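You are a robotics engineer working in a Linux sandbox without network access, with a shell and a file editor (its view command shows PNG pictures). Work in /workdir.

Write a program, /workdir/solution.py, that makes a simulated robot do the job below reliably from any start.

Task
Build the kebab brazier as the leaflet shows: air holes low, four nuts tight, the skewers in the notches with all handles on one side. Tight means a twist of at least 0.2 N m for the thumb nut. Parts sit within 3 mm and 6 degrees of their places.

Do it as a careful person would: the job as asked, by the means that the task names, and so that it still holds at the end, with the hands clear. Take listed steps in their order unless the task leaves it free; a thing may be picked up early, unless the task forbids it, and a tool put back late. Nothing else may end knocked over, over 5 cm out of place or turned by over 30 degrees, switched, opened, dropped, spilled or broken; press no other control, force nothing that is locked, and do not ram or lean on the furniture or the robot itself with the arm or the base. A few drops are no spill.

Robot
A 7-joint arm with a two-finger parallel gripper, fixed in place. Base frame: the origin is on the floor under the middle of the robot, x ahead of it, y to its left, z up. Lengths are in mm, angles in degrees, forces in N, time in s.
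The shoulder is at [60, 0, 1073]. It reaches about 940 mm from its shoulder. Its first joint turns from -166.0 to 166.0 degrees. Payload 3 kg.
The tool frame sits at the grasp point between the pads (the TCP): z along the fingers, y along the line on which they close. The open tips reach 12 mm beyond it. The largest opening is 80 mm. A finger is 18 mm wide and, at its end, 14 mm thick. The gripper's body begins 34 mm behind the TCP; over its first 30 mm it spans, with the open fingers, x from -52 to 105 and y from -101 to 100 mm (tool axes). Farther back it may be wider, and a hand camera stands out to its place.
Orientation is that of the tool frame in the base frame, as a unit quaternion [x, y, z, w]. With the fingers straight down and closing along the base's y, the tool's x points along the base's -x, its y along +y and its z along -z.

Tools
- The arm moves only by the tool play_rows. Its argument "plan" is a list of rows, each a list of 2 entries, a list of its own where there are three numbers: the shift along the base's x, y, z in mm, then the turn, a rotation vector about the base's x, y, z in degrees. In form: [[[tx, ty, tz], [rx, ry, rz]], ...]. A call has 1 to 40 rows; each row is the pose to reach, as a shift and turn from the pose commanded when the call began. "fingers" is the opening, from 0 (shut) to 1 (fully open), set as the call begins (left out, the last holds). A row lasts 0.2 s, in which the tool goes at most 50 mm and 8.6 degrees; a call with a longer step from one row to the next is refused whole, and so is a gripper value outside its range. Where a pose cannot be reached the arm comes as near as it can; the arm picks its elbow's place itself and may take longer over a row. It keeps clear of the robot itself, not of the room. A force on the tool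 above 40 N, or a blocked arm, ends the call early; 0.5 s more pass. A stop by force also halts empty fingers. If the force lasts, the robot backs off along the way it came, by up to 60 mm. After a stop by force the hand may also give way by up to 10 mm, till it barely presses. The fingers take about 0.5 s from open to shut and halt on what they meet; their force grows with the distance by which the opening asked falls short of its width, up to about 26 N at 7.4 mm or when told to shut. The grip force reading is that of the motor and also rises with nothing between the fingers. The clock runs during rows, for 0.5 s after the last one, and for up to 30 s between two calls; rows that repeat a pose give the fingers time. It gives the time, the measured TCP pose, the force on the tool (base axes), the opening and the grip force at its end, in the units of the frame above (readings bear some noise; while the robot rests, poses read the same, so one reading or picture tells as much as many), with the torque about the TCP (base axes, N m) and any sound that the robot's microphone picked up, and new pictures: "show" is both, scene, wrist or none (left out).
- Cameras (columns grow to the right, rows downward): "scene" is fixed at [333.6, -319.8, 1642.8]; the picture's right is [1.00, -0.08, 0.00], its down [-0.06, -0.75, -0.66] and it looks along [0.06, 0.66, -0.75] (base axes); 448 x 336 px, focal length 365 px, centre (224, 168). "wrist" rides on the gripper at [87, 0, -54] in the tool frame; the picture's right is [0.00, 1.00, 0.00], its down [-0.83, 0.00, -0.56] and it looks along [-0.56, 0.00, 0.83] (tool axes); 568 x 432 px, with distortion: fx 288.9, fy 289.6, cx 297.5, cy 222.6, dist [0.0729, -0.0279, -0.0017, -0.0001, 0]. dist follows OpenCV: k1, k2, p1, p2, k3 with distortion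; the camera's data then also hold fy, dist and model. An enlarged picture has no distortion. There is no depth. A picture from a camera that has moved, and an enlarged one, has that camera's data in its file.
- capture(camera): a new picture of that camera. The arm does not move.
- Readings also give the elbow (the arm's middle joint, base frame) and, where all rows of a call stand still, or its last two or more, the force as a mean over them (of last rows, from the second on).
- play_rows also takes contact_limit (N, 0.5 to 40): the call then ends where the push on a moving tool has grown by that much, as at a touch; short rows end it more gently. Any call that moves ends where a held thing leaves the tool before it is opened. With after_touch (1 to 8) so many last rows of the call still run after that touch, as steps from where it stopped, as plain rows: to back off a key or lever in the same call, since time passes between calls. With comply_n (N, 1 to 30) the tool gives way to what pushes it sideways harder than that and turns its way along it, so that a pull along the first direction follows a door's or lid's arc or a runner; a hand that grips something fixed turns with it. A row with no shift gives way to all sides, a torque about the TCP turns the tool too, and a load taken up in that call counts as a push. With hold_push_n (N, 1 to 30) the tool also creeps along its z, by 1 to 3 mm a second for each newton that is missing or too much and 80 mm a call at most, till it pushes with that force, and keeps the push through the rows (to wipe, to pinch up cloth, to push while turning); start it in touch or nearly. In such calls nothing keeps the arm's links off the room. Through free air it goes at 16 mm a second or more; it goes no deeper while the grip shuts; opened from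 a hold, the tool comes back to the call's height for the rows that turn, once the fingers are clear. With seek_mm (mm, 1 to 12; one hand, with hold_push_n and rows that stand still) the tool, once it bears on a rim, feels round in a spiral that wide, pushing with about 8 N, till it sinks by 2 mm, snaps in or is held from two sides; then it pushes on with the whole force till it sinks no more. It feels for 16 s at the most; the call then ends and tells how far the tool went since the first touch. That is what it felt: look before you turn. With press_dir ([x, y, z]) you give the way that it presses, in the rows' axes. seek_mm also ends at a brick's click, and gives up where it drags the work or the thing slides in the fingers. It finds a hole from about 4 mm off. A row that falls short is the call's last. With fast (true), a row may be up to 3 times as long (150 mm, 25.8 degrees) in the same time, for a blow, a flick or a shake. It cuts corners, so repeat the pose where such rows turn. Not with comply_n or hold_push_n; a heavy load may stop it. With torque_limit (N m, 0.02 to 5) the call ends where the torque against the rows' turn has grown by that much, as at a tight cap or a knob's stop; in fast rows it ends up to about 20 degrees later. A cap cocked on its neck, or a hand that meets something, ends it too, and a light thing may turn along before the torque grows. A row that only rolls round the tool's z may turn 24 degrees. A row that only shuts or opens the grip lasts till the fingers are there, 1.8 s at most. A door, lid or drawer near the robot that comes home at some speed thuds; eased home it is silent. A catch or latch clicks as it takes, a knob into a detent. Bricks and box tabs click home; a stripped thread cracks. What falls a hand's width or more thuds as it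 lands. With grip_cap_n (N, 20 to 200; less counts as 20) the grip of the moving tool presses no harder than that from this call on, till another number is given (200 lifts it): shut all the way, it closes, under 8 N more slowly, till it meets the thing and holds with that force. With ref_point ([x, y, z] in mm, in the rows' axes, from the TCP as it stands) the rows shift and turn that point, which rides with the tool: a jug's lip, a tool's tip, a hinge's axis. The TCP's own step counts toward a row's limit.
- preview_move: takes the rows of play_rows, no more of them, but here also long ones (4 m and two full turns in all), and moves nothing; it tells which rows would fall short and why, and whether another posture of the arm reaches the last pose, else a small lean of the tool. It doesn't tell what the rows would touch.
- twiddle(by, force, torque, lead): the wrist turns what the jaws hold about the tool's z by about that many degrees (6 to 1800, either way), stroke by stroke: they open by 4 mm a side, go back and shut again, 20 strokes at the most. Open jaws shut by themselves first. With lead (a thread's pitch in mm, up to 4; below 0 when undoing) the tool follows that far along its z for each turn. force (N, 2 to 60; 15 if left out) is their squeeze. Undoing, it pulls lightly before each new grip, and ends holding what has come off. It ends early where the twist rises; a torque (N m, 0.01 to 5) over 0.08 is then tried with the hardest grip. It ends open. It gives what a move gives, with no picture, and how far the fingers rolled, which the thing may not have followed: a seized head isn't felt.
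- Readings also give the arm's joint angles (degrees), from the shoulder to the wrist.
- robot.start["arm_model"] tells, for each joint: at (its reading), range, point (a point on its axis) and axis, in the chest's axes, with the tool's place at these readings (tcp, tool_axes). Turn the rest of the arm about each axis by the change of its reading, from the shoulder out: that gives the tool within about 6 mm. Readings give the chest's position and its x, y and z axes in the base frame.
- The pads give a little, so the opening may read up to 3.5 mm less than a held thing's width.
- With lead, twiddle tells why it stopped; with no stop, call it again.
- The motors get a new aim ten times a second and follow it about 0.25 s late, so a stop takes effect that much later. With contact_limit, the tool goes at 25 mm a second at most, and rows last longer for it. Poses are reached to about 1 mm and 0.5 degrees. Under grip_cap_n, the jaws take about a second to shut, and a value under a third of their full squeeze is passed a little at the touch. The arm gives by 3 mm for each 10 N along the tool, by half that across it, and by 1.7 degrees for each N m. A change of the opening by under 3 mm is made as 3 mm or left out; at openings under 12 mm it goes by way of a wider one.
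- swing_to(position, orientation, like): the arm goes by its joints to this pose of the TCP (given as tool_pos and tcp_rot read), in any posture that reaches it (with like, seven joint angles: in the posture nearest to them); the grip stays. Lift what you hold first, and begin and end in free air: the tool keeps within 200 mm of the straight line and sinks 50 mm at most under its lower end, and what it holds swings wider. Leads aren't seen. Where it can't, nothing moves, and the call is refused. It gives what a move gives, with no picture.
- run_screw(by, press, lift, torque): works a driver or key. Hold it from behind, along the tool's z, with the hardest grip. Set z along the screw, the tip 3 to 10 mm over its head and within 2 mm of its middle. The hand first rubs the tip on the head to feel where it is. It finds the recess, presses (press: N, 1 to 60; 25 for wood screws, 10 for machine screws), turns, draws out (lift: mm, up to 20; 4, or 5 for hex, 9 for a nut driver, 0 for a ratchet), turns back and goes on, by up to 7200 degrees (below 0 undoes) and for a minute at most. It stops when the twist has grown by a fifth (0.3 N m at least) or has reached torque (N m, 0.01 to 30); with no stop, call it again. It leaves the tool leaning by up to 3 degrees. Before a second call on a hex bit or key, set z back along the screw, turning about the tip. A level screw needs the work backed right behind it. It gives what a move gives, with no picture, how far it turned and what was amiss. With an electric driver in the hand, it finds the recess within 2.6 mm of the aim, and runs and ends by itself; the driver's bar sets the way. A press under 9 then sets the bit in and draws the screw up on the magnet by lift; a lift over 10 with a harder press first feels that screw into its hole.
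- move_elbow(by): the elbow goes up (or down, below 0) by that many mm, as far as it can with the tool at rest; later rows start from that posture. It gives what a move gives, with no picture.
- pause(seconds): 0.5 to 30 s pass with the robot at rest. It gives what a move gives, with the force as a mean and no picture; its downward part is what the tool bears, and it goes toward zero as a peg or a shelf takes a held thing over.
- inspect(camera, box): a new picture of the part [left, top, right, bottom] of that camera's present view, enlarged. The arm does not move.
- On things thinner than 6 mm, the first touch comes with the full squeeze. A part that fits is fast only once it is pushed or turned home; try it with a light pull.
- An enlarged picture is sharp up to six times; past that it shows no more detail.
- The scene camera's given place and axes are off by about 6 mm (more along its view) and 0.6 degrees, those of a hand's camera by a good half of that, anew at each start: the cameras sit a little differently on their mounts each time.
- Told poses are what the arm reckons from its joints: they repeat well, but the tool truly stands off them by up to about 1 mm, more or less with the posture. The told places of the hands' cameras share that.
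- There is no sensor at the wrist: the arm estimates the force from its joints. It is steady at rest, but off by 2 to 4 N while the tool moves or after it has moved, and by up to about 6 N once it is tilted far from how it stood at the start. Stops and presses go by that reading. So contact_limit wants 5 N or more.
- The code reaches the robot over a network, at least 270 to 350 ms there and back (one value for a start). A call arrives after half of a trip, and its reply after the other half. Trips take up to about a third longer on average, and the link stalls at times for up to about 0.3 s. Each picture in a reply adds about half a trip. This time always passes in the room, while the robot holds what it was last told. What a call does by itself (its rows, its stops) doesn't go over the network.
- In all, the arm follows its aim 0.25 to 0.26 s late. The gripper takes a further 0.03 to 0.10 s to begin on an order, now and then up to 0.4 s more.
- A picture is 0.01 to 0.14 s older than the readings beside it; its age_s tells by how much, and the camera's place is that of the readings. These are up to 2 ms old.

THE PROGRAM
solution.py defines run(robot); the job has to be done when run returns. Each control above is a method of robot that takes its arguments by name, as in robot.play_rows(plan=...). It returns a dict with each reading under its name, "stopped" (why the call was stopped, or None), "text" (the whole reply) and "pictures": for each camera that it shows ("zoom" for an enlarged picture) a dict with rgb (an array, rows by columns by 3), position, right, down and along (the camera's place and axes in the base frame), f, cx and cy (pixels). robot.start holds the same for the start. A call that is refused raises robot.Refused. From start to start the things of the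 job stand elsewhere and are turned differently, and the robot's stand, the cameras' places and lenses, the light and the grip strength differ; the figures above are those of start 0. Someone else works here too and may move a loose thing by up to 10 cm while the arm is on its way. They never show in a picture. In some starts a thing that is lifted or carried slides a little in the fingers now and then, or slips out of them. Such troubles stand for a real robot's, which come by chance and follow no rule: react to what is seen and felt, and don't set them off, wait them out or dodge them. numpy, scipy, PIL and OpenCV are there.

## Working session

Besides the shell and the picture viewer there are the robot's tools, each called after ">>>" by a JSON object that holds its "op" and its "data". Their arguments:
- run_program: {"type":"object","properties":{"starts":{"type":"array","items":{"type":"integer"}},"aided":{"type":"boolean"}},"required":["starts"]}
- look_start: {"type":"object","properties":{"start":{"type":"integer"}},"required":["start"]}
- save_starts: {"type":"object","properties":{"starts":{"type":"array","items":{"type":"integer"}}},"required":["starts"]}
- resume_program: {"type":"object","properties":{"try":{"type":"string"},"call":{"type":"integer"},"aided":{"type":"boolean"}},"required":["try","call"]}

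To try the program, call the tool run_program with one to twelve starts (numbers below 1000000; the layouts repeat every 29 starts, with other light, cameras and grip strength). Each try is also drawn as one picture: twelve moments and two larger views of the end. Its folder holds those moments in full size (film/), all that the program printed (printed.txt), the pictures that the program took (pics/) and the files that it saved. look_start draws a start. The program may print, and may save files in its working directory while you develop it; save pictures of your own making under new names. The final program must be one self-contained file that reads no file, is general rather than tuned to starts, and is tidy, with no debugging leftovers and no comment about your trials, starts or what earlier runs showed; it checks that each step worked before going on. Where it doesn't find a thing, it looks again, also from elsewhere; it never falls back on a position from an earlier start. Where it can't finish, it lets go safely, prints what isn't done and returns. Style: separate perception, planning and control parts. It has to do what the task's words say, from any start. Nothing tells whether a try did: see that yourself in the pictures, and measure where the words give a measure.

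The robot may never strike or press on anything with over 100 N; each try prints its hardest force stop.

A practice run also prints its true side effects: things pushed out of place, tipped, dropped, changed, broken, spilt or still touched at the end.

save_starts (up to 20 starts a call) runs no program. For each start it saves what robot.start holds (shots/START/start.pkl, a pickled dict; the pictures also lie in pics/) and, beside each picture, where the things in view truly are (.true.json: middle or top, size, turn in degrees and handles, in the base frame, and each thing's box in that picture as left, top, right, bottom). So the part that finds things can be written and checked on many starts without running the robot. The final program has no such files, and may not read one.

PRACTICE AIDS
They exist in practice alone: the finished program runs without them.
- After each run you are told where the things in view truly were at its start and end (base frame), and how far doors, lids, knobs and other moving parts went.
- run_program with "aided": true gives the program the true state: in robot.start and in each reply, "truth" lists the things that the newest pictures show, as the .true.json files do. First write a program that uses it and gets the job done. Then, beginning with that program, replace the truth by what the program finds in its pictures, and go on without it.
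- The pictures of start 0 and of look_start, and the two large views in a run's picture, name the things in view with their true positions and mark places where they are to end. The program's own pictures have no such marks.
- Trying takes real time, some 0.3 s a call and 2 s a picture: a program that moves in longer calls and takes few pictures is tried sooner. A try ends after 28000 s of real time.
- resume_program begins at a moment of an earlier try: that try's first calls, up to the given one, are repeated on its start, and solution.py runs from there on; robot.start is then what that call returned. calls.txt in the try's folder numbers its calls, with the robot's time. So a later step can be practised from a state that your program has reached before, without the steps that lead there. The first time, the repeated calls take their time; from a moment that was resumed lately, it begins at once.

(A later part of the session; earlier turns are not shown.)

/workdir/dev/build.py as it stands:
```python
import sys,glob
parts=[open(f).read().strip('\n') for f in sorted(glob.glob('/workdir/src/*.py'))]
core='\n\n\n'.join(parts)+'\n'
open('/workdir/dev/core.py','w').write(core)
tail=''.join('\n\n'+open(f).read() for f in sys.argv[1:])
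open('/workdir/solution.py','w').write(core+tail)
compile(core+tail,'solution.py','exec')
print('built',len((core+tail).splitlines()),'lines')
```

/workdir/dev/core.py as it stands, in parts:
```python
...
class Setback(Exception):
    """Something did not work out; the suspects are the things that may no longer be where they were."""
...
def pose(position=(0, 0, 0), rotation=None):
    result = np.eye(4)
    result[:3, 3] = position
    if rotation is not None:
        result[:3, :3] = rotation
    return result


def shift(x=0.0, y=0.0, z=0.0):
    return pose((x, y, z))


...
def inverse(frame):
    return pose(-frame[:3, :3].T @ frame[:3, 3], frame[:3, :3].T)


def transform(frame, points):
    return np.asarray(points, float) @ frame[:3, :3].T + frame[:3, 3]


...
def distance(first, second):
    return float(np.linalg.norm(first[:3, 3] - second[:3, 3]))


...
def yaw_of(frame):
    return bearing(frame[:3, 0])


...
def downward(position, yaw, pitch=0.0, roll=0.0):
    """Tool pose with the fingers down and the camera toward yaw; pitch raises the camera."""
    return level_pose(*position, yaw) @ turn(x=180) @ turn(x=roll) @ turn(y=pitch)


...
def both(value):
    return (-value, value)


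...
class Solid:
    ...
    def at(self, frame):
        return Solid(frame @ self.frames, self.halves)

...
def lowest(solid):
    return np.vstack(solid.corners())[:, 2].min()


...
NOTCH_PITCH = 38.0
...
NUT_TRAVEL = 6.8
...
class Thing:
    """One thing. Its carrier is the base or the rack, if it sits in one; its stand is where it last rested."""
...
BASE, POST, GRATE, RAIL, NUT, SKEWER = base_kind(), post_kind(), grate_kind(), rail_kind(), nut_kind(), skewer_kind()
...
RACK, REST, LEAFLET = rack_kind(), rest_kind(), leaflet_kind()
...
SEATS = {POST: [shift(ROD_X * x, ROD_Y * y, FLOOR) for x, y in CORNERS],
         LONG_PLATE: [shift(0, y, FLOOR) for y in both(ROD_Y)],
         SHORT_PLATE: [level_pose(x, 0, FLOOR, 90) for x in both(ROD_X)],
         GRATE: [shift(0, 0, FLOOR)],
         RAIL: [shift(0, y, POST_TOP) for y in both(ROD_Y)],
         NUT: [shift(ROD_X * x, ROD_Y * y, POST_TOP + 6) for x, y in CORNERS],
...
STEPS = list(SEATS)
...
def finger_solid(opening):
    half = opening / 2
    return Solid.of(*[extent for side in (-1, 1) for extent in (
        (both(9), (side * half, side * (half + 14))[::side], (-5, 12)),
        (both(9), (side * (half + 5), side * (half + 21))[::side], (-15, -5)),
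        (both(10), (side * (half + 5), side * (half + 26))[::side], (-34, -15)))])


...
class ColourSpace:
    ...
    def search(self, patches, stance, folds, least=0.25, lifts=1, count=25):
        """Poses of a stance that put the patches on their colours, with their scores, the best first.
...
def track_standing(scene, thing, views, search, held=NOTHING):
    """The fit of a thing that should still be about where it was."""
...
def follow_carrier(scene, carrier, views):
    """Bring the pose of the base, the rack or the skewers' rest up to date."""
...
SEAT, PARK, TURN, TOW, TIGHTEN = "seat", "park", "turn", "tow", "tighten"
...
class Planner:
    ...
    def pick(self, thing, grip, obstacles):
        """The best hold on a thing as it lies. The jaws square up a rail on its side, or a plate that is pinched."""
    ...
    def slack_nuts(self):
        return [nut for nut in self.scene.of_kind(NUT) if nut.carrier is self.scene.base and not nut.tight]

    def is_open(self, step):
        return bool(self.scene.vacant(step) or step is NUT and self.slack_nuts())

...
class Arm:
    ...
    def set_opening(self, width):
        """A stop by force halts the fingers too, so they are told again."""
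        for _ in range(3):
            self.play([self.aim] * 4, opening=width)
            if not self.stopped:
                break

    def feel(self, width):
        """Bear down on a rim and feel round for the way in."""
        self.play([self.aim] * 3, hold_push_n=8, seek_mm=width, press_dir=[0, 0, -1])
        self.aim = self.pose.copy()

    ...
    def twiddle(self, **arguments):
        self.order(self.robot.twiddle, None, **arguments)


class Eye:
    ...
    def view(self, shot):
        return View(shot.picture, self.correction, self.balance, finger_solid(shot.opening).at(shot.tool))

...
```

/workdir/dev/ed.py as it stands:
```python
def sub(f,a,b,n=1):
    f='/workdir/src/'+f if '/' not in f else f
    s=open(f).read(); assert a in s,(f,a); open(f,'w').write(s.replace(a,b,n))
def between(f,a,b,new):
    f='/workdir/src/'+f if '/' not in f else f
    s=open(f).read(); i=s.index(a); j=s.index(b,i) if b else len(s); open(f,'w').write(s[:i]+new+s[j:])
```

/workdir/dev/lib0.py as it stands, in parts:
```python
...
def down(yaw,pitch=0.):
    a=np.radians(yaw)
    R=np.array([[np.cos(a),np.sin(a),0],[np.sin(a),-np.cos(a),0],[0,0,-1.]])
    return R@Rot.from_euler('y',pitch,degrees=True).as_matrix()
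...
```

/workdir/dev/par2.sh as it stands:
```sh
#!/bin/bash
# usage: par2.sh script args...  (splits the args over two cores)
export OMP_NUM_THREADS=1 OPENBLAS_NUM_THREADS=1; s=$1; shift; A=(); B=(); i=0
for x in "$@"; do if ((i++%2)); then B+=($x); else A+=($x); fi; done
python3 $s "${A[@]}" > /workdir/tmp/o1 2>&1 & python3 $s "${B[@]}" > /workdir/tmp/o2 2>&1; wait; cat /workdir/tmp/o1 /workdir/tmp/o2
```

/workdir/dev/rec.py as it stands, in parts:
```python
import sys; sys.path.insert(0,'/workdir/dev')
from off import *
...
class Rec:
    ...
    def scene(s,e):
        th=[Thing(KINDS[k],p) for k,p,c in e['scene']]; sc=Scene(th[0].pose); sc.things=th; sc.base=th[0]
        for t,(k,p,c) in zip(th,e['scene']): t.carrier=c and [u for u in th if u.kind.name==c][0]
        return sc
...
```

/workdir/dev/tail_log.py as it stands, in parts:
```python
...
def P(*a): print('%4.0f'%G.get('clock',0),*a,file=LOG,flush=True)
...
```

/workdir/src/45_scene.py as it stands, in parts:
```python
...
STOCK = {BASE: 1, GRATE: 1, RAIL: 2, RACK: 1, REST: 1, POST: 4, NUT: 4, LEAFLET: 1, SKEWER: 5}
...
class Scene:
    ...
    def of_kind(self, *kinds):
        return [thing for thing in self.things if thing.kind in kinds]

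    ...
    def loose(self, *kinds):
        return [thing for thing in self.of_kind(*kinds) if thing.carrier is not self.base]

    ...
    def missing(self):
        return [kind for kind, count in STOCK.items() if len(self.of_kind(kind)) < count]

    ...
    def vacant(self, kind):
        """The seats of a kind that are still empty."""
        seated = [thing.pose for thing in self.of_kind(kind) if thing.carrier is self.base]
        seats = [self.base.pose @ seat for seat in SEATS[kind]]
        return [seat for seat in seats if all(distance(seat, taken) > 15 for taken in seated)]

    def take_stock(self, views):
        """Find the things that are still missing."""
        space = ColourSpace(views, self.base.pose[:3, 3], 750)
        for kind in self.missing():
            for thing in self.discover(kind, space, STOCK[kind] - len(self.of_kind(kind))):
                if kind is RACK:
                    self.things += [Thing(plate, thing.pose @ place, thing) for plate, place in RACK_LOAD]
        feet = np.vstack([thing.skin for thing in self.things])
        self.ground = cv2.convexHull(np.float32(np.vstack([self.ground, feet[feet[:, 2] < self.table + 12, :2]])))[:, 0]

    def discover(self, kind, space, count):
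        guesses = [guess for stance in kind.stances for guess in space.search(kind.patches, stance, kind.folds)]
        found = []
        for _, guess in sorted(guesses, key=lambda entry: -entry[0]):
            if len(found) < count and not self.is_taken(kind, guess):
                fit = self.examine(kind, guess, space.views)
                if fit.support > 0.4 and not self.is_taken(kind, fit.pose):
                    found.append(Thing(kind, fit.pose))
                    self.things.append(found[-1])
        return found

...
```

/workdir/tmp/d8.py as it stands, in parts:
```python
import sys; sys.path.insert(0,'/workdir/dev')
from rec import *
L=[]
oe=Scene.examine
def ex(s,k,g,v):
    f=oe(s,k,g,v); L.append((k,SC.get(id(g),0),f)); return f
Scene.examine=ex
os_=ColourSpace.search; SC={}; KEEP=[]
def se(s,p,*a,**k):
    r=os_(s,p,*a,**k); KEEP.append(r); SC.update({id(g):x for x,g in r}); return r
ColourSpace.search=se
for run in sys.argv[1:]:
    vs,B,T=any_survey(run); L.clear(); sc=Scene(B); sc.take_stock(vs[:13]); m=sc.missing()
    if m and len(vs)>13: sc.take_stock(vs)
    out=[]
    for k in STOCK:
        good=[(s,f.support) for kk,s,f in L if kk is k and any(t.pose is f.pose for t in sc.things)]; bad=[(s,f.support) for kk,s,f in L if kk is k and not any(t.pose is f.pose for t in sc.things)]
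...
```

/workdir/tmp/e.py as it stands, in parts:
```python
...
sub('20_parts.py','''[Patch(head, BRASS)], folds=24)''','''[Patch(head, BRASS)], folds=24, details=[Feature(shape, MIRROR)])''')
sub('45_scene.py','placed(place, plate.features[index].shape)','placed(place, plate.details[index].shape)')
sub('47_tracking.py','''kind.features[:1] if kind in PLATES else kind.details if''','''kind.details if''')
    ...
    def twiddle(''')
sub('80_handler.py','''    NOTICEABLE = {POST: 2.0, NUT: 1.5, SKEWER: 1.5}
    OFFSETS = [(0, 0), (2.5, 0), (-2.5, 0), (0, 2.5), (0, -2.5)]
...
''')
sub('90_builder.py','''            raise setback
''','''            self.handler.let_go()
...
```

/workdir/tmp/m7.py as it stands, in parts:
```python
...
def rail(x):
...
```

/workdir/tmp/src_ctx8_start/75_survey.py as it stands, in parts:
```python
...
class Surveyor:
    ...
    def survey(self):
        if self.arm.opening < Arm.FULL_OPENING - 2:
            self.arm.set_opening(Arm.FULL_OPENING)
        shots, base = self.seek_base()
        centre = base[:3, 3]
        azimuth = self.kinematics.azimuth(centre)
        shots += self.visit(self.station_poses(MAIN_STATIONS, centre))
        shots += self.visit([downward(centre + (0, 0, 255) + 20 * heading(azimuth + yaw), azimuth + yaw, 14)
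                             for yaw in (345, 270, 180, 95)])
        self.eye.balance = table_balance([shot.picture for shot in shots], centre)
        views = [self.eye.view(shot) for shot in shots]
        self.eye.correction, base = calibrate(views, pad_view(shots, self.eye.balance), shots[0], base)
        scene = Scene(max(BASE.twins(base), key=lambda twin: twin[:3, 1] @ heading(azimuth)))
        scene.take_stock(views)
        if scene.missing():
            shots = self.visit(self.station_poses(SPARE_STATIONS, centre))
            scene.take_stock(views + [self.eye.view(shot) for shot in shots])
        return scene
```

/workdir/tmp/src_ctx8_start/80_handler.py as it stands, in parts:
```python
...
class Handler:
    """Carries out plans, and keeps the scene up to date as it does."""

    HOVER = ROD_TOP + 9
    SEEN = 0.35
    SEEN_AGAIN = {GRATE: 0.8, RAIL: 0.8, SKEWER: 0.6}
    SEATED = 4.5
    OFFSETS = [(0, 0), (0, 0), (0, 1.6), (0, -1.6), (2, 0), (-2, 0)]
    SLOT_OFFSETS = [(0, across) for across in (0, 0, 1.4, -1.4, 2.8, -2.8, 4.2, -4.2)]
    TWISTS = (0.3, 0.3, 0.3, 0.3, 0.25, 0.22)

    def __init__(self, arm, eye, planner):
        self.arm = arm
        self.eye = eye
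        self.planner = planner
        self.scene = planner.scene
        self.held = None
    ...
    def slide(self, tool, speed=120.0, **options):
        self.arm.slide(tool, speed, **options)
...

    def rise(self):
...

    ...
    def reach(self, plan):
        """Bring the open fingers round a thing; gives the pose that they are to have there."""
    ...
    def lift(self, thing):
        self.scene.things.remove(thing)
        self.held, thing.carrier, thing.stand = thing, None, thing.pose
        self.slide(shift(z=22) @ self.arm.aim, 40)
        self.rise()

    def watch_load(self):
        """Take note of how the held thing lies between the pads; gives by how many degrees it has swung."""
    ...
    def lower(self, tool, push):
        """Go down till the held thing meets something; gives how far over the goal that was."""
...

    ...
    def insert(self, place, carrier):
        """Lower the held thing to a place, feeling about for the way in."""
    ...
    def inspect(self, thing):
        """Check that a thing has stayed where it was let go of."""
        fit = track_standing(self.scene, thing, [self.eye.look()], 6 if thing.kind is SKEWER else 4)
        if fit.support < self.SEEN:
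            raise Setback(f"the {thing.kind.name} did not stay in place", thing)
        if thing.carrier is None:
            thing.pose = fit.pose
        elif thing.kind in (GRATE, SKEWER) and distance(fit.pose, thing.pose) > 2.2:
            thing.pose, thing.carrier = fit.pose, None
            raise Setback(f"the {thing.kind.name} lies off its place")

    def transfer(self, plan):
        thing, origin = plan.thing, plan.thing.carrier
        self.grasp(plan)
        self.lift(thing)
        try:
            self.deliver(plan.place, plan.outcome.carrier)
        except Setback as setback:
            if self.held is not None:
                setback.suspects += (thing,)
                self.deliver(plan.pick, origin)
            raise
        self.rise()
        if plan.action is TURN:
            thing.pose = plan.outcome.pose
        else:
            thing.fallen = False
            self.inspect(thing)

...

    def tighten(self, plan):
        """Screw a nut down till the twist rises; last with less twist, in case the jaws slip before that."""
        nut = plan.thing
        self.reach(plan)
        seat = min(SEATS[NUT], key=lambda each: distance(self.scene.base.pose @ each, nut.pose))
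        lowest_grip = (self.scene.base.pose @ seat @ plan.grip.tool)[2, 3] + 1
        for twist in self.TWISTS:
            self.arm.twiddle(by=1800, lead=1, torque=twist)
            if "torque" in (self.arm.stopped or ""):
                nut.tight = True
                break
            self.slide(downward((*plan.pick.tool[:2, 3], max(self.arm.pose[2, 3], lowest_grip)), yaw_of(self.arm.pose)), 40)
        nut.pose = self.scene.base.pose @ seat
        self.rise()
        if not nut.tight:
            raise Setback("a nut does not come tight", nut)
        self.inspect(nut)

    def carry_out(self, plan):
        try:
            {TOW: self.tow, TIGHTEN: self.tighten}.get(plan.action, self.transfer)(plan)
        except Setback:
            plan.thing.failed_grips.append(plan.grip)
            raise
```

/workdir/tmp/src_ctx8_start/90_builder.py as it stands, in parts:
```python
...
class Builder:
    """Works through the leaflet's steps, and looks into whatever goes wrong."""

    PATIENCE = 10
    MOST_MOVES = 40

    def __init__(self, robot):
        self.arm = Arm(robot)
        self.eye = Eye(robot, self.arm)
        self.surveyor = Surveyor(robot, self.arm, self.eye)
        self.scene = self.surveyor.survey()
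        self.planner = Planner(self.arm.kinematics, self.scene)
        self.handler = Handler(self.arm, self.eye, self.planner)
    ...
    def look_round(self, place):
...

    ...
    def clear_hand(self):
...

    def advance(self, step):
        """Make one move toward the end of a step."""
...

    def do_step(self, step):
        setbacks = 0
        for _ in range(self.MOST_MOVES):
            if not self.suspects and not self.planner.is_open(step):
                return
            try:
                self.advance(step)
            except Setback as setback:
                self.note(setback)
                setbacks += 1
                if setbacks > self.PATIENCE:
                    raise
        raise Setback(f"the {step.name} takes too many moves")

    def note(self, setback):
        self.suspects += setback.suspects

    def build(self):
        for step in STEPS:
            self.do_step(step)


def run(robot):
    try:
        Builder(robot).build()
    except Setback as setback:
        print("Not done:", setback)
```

```bash
cd /workdir && python3 - <<'E'
import sys; sys.path.insert(0,'/workdir/dev')
from ed import *
sub('80_handler.py','''    def transfer(self, plan):''','''    def press_home(self, rail):
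        """Press on a rail toward each end, since one may hang on the shoulder of its rod; tells whether both are down."""
        over, gaps = shift(z=22) @ self.arm.aim, []
        self.slide(over)
        self.arm.set_opening(0)
        for x in both(1.5 * NOTCH_PITCH):
            ready = pose(x * rail.pose[:3, 0]) @ over
            tool = shift(z=rail.pose[2, 3] + RAIL.size[2] - lowest(finger_solid(0).at(ready))) @ ready
            self.slide(ready)
            if self.lower(tool, 8) > self.HANGING:
                self.arm.feel(3)
            gaps.append(self.arm.pose[2, 3] - tool[2, 3])
            self.slide(ready)
        return max(gaps) < self.HANGING

    def transfer(self, plan):''')
sub('80_handler.py','''            raise
        self.rise()
        if plan.action is TURN:''','''            raise
        if plan.action is SEAT and thing.kind is RAIL and not self.press_home(thing):
            thing.carrier = None
            raise Setback("a rail does not lie flat")
        self.rise()
        if plan.action is TURN:''')
sub('80_handler.py','''    SEATED = 4.5
''','''    SEATED = 4.5
    HANGING = 3.2
''')
between('80_handler.py','    def tighten(self, plan):','    def carry_out','''    def tighten(self, plan):
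        """Screw a nut down till the twist rises; last with less twist, in case the jaws slip before that."""
        nut = plan.thing
        self.reach(plan)
        seat = min((self.scene.base.pose @ each for each in SEATS[NUT]), key=lambda each: distance(each, nut.pose))
        lowest_grip, idle = (seat @ plan.grip.tool)[2, 3] + 1, False
        for index, twist in enumerate(self.TWISTS):
            self.arm.twiddle(by=1800, lead=1, torque=twist)
            nut.tight = "torque" in (self.arm.stopped or "")
            idle = index > 0 and self.arm.pose[2, 3] > lowest_grip + NUT_TRAVEL - 2
            if nut.tight or idle:
                break
            self.slide(downward((*plan.pick.tool[:2, 3], max(self.arm.pose[2, 3], lowest_grip)), yaw_of(self.arm.pose)), 40)
        self.rise()
        if idle and not nut.tight:
            nut.carrier = None
            raise Setback("a nut does not catch on its thread")
        nut.pose = seat
        if not nut.tight:
            raise Setback("a nut does not come tight", nut)
        self.inspect(nut)

''')
between('90_builder.py','    def do_step(self, step):',None,'''    def do_step(self, step):
        reasons = []
        for _ in range(self.MOST_MOVES):
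            if not self.suspects and not self.planner.is_open(step):
                return
            try:
                self.advance(step)
            except Setback as setback:
                self.note(setback)
                reasons.append(str(setback))
                if len(reasons) > self.PATIENCE or reasons.count(reasons[-1]) > self.REPEATS:
                    raise
        raise Setback(f"the {step.name}s take too many moves")

    def note(self, setback):
        self.suspects += setback.suspects

    def check_work(self):
        """Look at the finished brazier from all sides; tells whether its top is still as it was put."""
        views = self.look_round(self.scene.base.centre)
        follow_carrier(self.scene, self.scene.base, views)
        for thing in self.scene.of_kind(NUT, SKEWER):
            fit = track_standing(self.scene, thing, views, 5)
            if fit.support < Handler.SEEN:
                self.suspects.append(thing)
            elif thing.kind is SKEWER and distance(fit.pose, thing.pose) > Handler.ASTRAY:
                thing.pose, thing.carrier = fit.pose, None
        return not self.suspects and not self.scene.loose(SKEWER)

    def build(self):
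        for _ in range(3):
            for step in STEPS:
                self.do_step(step)
            if self.check_work():
                return
        raise Setback("the finished brazier does not look right")

    def withdraw(self):
        """Set down what is held and take the hand away from the work."""
        try:
            self.clear_hand()
        except Setback:
            self.arm.set_opening(self.arm.opening + 12)

    def undone(self):
        places = [f"{len(self.scene.vacant(kind))} {kind.name}(s) not in place" for kind in STEPS if self.scene.vacant(kind)]
        return places + ["a nut not tight" for _ in self.planner.slack_nuts()]


def run(robot):
    try:
        builder = Builder(robot)
    except Setback as setback:
        print(f"Nothing is built: {setback}.")
        return
    try:
        builder.build()
    except Setback as setback:
        builder.withdraw()
        print(f"Not done: {setback}.", *builder.undone(), sep="\\n")
''')
sub('90_builder.py','''    PATIENCE = 10
''','''    PATIENCE = 12
    REPEATS = 4
''')
sub('80_handler.py','distance(fit.pose, thing.pose) > 2.2:','distance(fit.pose, thing.pose) > self.ASTRAY:')
sub('80_handler.py','''    HANGING = 3.2
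''','''    HANGING = 3.2
    ASTRAY = 2.2
''')
sub('75_survey.py','''            scene.take_stock(views + [self.eye.view(shot) for shot in shots])
        return scene''','''            views += [self.eye.view(shot) for shot in shots]
            scene.take_stock(views)
        if scene.missing():
            scene.take_stock(views, 0.6)
        if RACK in scene.missing():
            raise Setback("the rack of plates is nowhere to be seen")
        scene.lost = [Thing(kind, scene.base.pose) for kind in scene.missing() if kind in STEPS
                      for _ in range(STOCK[kind] - len(scene.of_kind(kind)))]
        return scene''')
sub('45_scene.py','''    def take_stock(self, views):
        """Find the things that are still missing."""''','''    def take_stock(self, views, strictness=1.0):
        """Find the things that are still missing."""''')
sub('45_scene.py','self.discover(kind, space, STOCK[kind] - len(self.of_kind(kind)))','self.discover(kind, space, STOCK[kind] - len(self.of_kind(kind)), strictness)')
sub('45_scene.py','''    def discover(self, kind, space, count):
        guesses = [guess for stance in kind.stances for guess in space.search(kind.patches, stance, kind.folds)]''','''    def discover(self, kind, space, count, strictness):
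        guesses = [guess for stance in kind.stances
                   for guess in space.search(kind.patches, stance, kind.folds, 0.25 * strictness)]''')
sub('45_scene.py','if fit.support > 0.4 and not','if fit.support > 0.4 * strictness and not')
E
cat > tmp/tail_press.py <<'E'
def build(self):
    h=self.handler; rail=min(self.scene.of_kind(RAIL),key=lambda t:transform(inverse(self.scene.base.pose),t.centre)[1])
    h.slide(shift(z=rail.pose[2,3]+8+4-lowest(finger_solid(0).at(self.arm.aim)))@self.arm.aim); h.arm.aim=shift(z=-4)@h.arm.aim
    h.arm.aim=shift(z=4)@h.arm.aim
    P('home',h.press_home(rail)); h.rise(); h.inspect(rail)
    h.slide(shift(z=rail.pose[2,3]+12-lowest(finger_solid(0).at(self.arm.aim))+10)@self.arm.aim)
    P('home',h.press_home(rail)); h.rise(); h.inspect(rail)
Builder.build=build
E
dev/res.sh 037_start33 268 tmp/tail_press.py
```

```text
built 2553 lines
267 484.1 s play_rows
268 484.4 s capture
```

>>> {"op": "resume_program", "data": {"try": "037_start33", "call": 268, "aided": true}}

```text
start 33: the program ran to its end; ended at 519 s after 22 calls; force stops 0; side effects: none; picture: runs/038_start33/film.png
truly, at the start (base frame, mm): corner post middle [493.0, 163.0, 771.0], turned -16.0 degrees; corner post middle [317.0, 389.0, 771.0], turned 57.0 degrees; corner post middle [406.0, 327.0, 771.0], turned 2.0 degrees; corner post middle [545.0, 532.0, 771.0], turned -85.0 degrees; long plate middle [352.0, 668.0, 775.0], turned -60.0 degrees; short plate middle [284.0, 702.0, 775.0], turned -60.0 degrees; notched rail middle [110.0, 457.0, 749.0], turned 134.0 degrees; long plate middle [389.0, 688.0, 775.0], turned -60.0 degrees; short plate middle [348.0, 591.0, 775.0], turned -60.0 degrees; notched rail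 middle [158.0, 497.0, 749.0], turned -53.0 degrees; coal grate middle [205.0, 578.0, 766.0], turned 136.0 degrees; short skewer middle [682.0, 280.0, 764.0], turned -30.0 degrees; short skewer middle [720.0, 258.0, 764.0], turned -30.0 degrees; short skewer middle [812.0, 58.0, 746.0], turned -47.0 degrees; short skewer middle [733.0, 145.0, 760.0], turned -47.0 degrees; short skewer middle [834.0, 191.0, 764.0], turned -30.0 degrees
truly, at the end (base frame, mm): corner post middle [565.0, 260.0, 789.0], turned -135.0 degrees; corner post middle [402.0, 423.0, 789.0], turned 45.0 degrees; corner post middle [643.0, 338.0, 789.0], turned -45.0 degrees; corner post middle [479.0, 501.0, 789.0], turned -45.0 degrees; long plate middle [483.0, 341.0, 788.0], turned -45.0 degrees; short plate middle [441.0, 462.0, 788.0], turned 45.0 degrees; notched rail middle [483.0, 343.0, 829.0], turned 135.0 degrees; long plate middle [560.0, 420.0, 788.0], turned -45.0 degrees; short plate middle [604.0, 299.0, 788.0], turned -135.0 degrees; notched rail middle [561.0, 421.0, 829.0], turned -45.0 degrees; coal grate middle [523.0, 381.0, 784.0], turned 135.0 degrees; short skewer middle [682.0, 280.0, 764.0], turned -30.0 degrees; short skewer middle [720.0, 258.0, 764.0], turned -30.0 degrees; short skewer middle [812.0, 58.0, 746.0], turned -47.0 degrees; short skewer middle [733.0, 145.0, 760.0], turned -47.0 degrees; thumb nut middle [346.0, 453.0, 753.0], turned 58.0 degrees
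```

```bash
cd /workdir && cut -c1-200 runs/038_start33/out.txt
```

```text
 493   lower 8 gap -0.3 F [ 1.2 -1.9  1.7] o 0.0 stopped in row 5: the force on
 498   lower 8 gap -0.5 F [ 0.2 -0.2  5.4] o 0.0 
 499 home True
 500   inspect 
 500   see #279 rail 169/205 [-0.   0.1  0.   0.1] ERR [ 0.6 -0.7  0.6] yaw 0.1 tilt 0/0
 509   lower 8 gap -0.1 F [-1.1 -1.7  5.6] o 0.0 
 515   lower 8 gap 1.0 F [1.2 0.5 1.8] o 0.0 stopped in row 6: the force on
 517 home True
 518   inspect ERR [ 0.5 -0.8  0.6] yaw 0.0 tilt 0/0
 518   see #290 rail 79/95 [-0.8  0.   0.  -0. ] ERR [-0.  -0.2  0.6] yaw -0.0 tilt 0/0
 518 END cpu 0
```

```bash
cd /workdir && cat dev/tail_notight.py; python3 dev/build.py dev/tail_log.py dev/tail_notight.py
```

```text
def _tighten(self,plan): plan.thing.tight=True
Handler.tighten=_tighten
built 2521 lines
```

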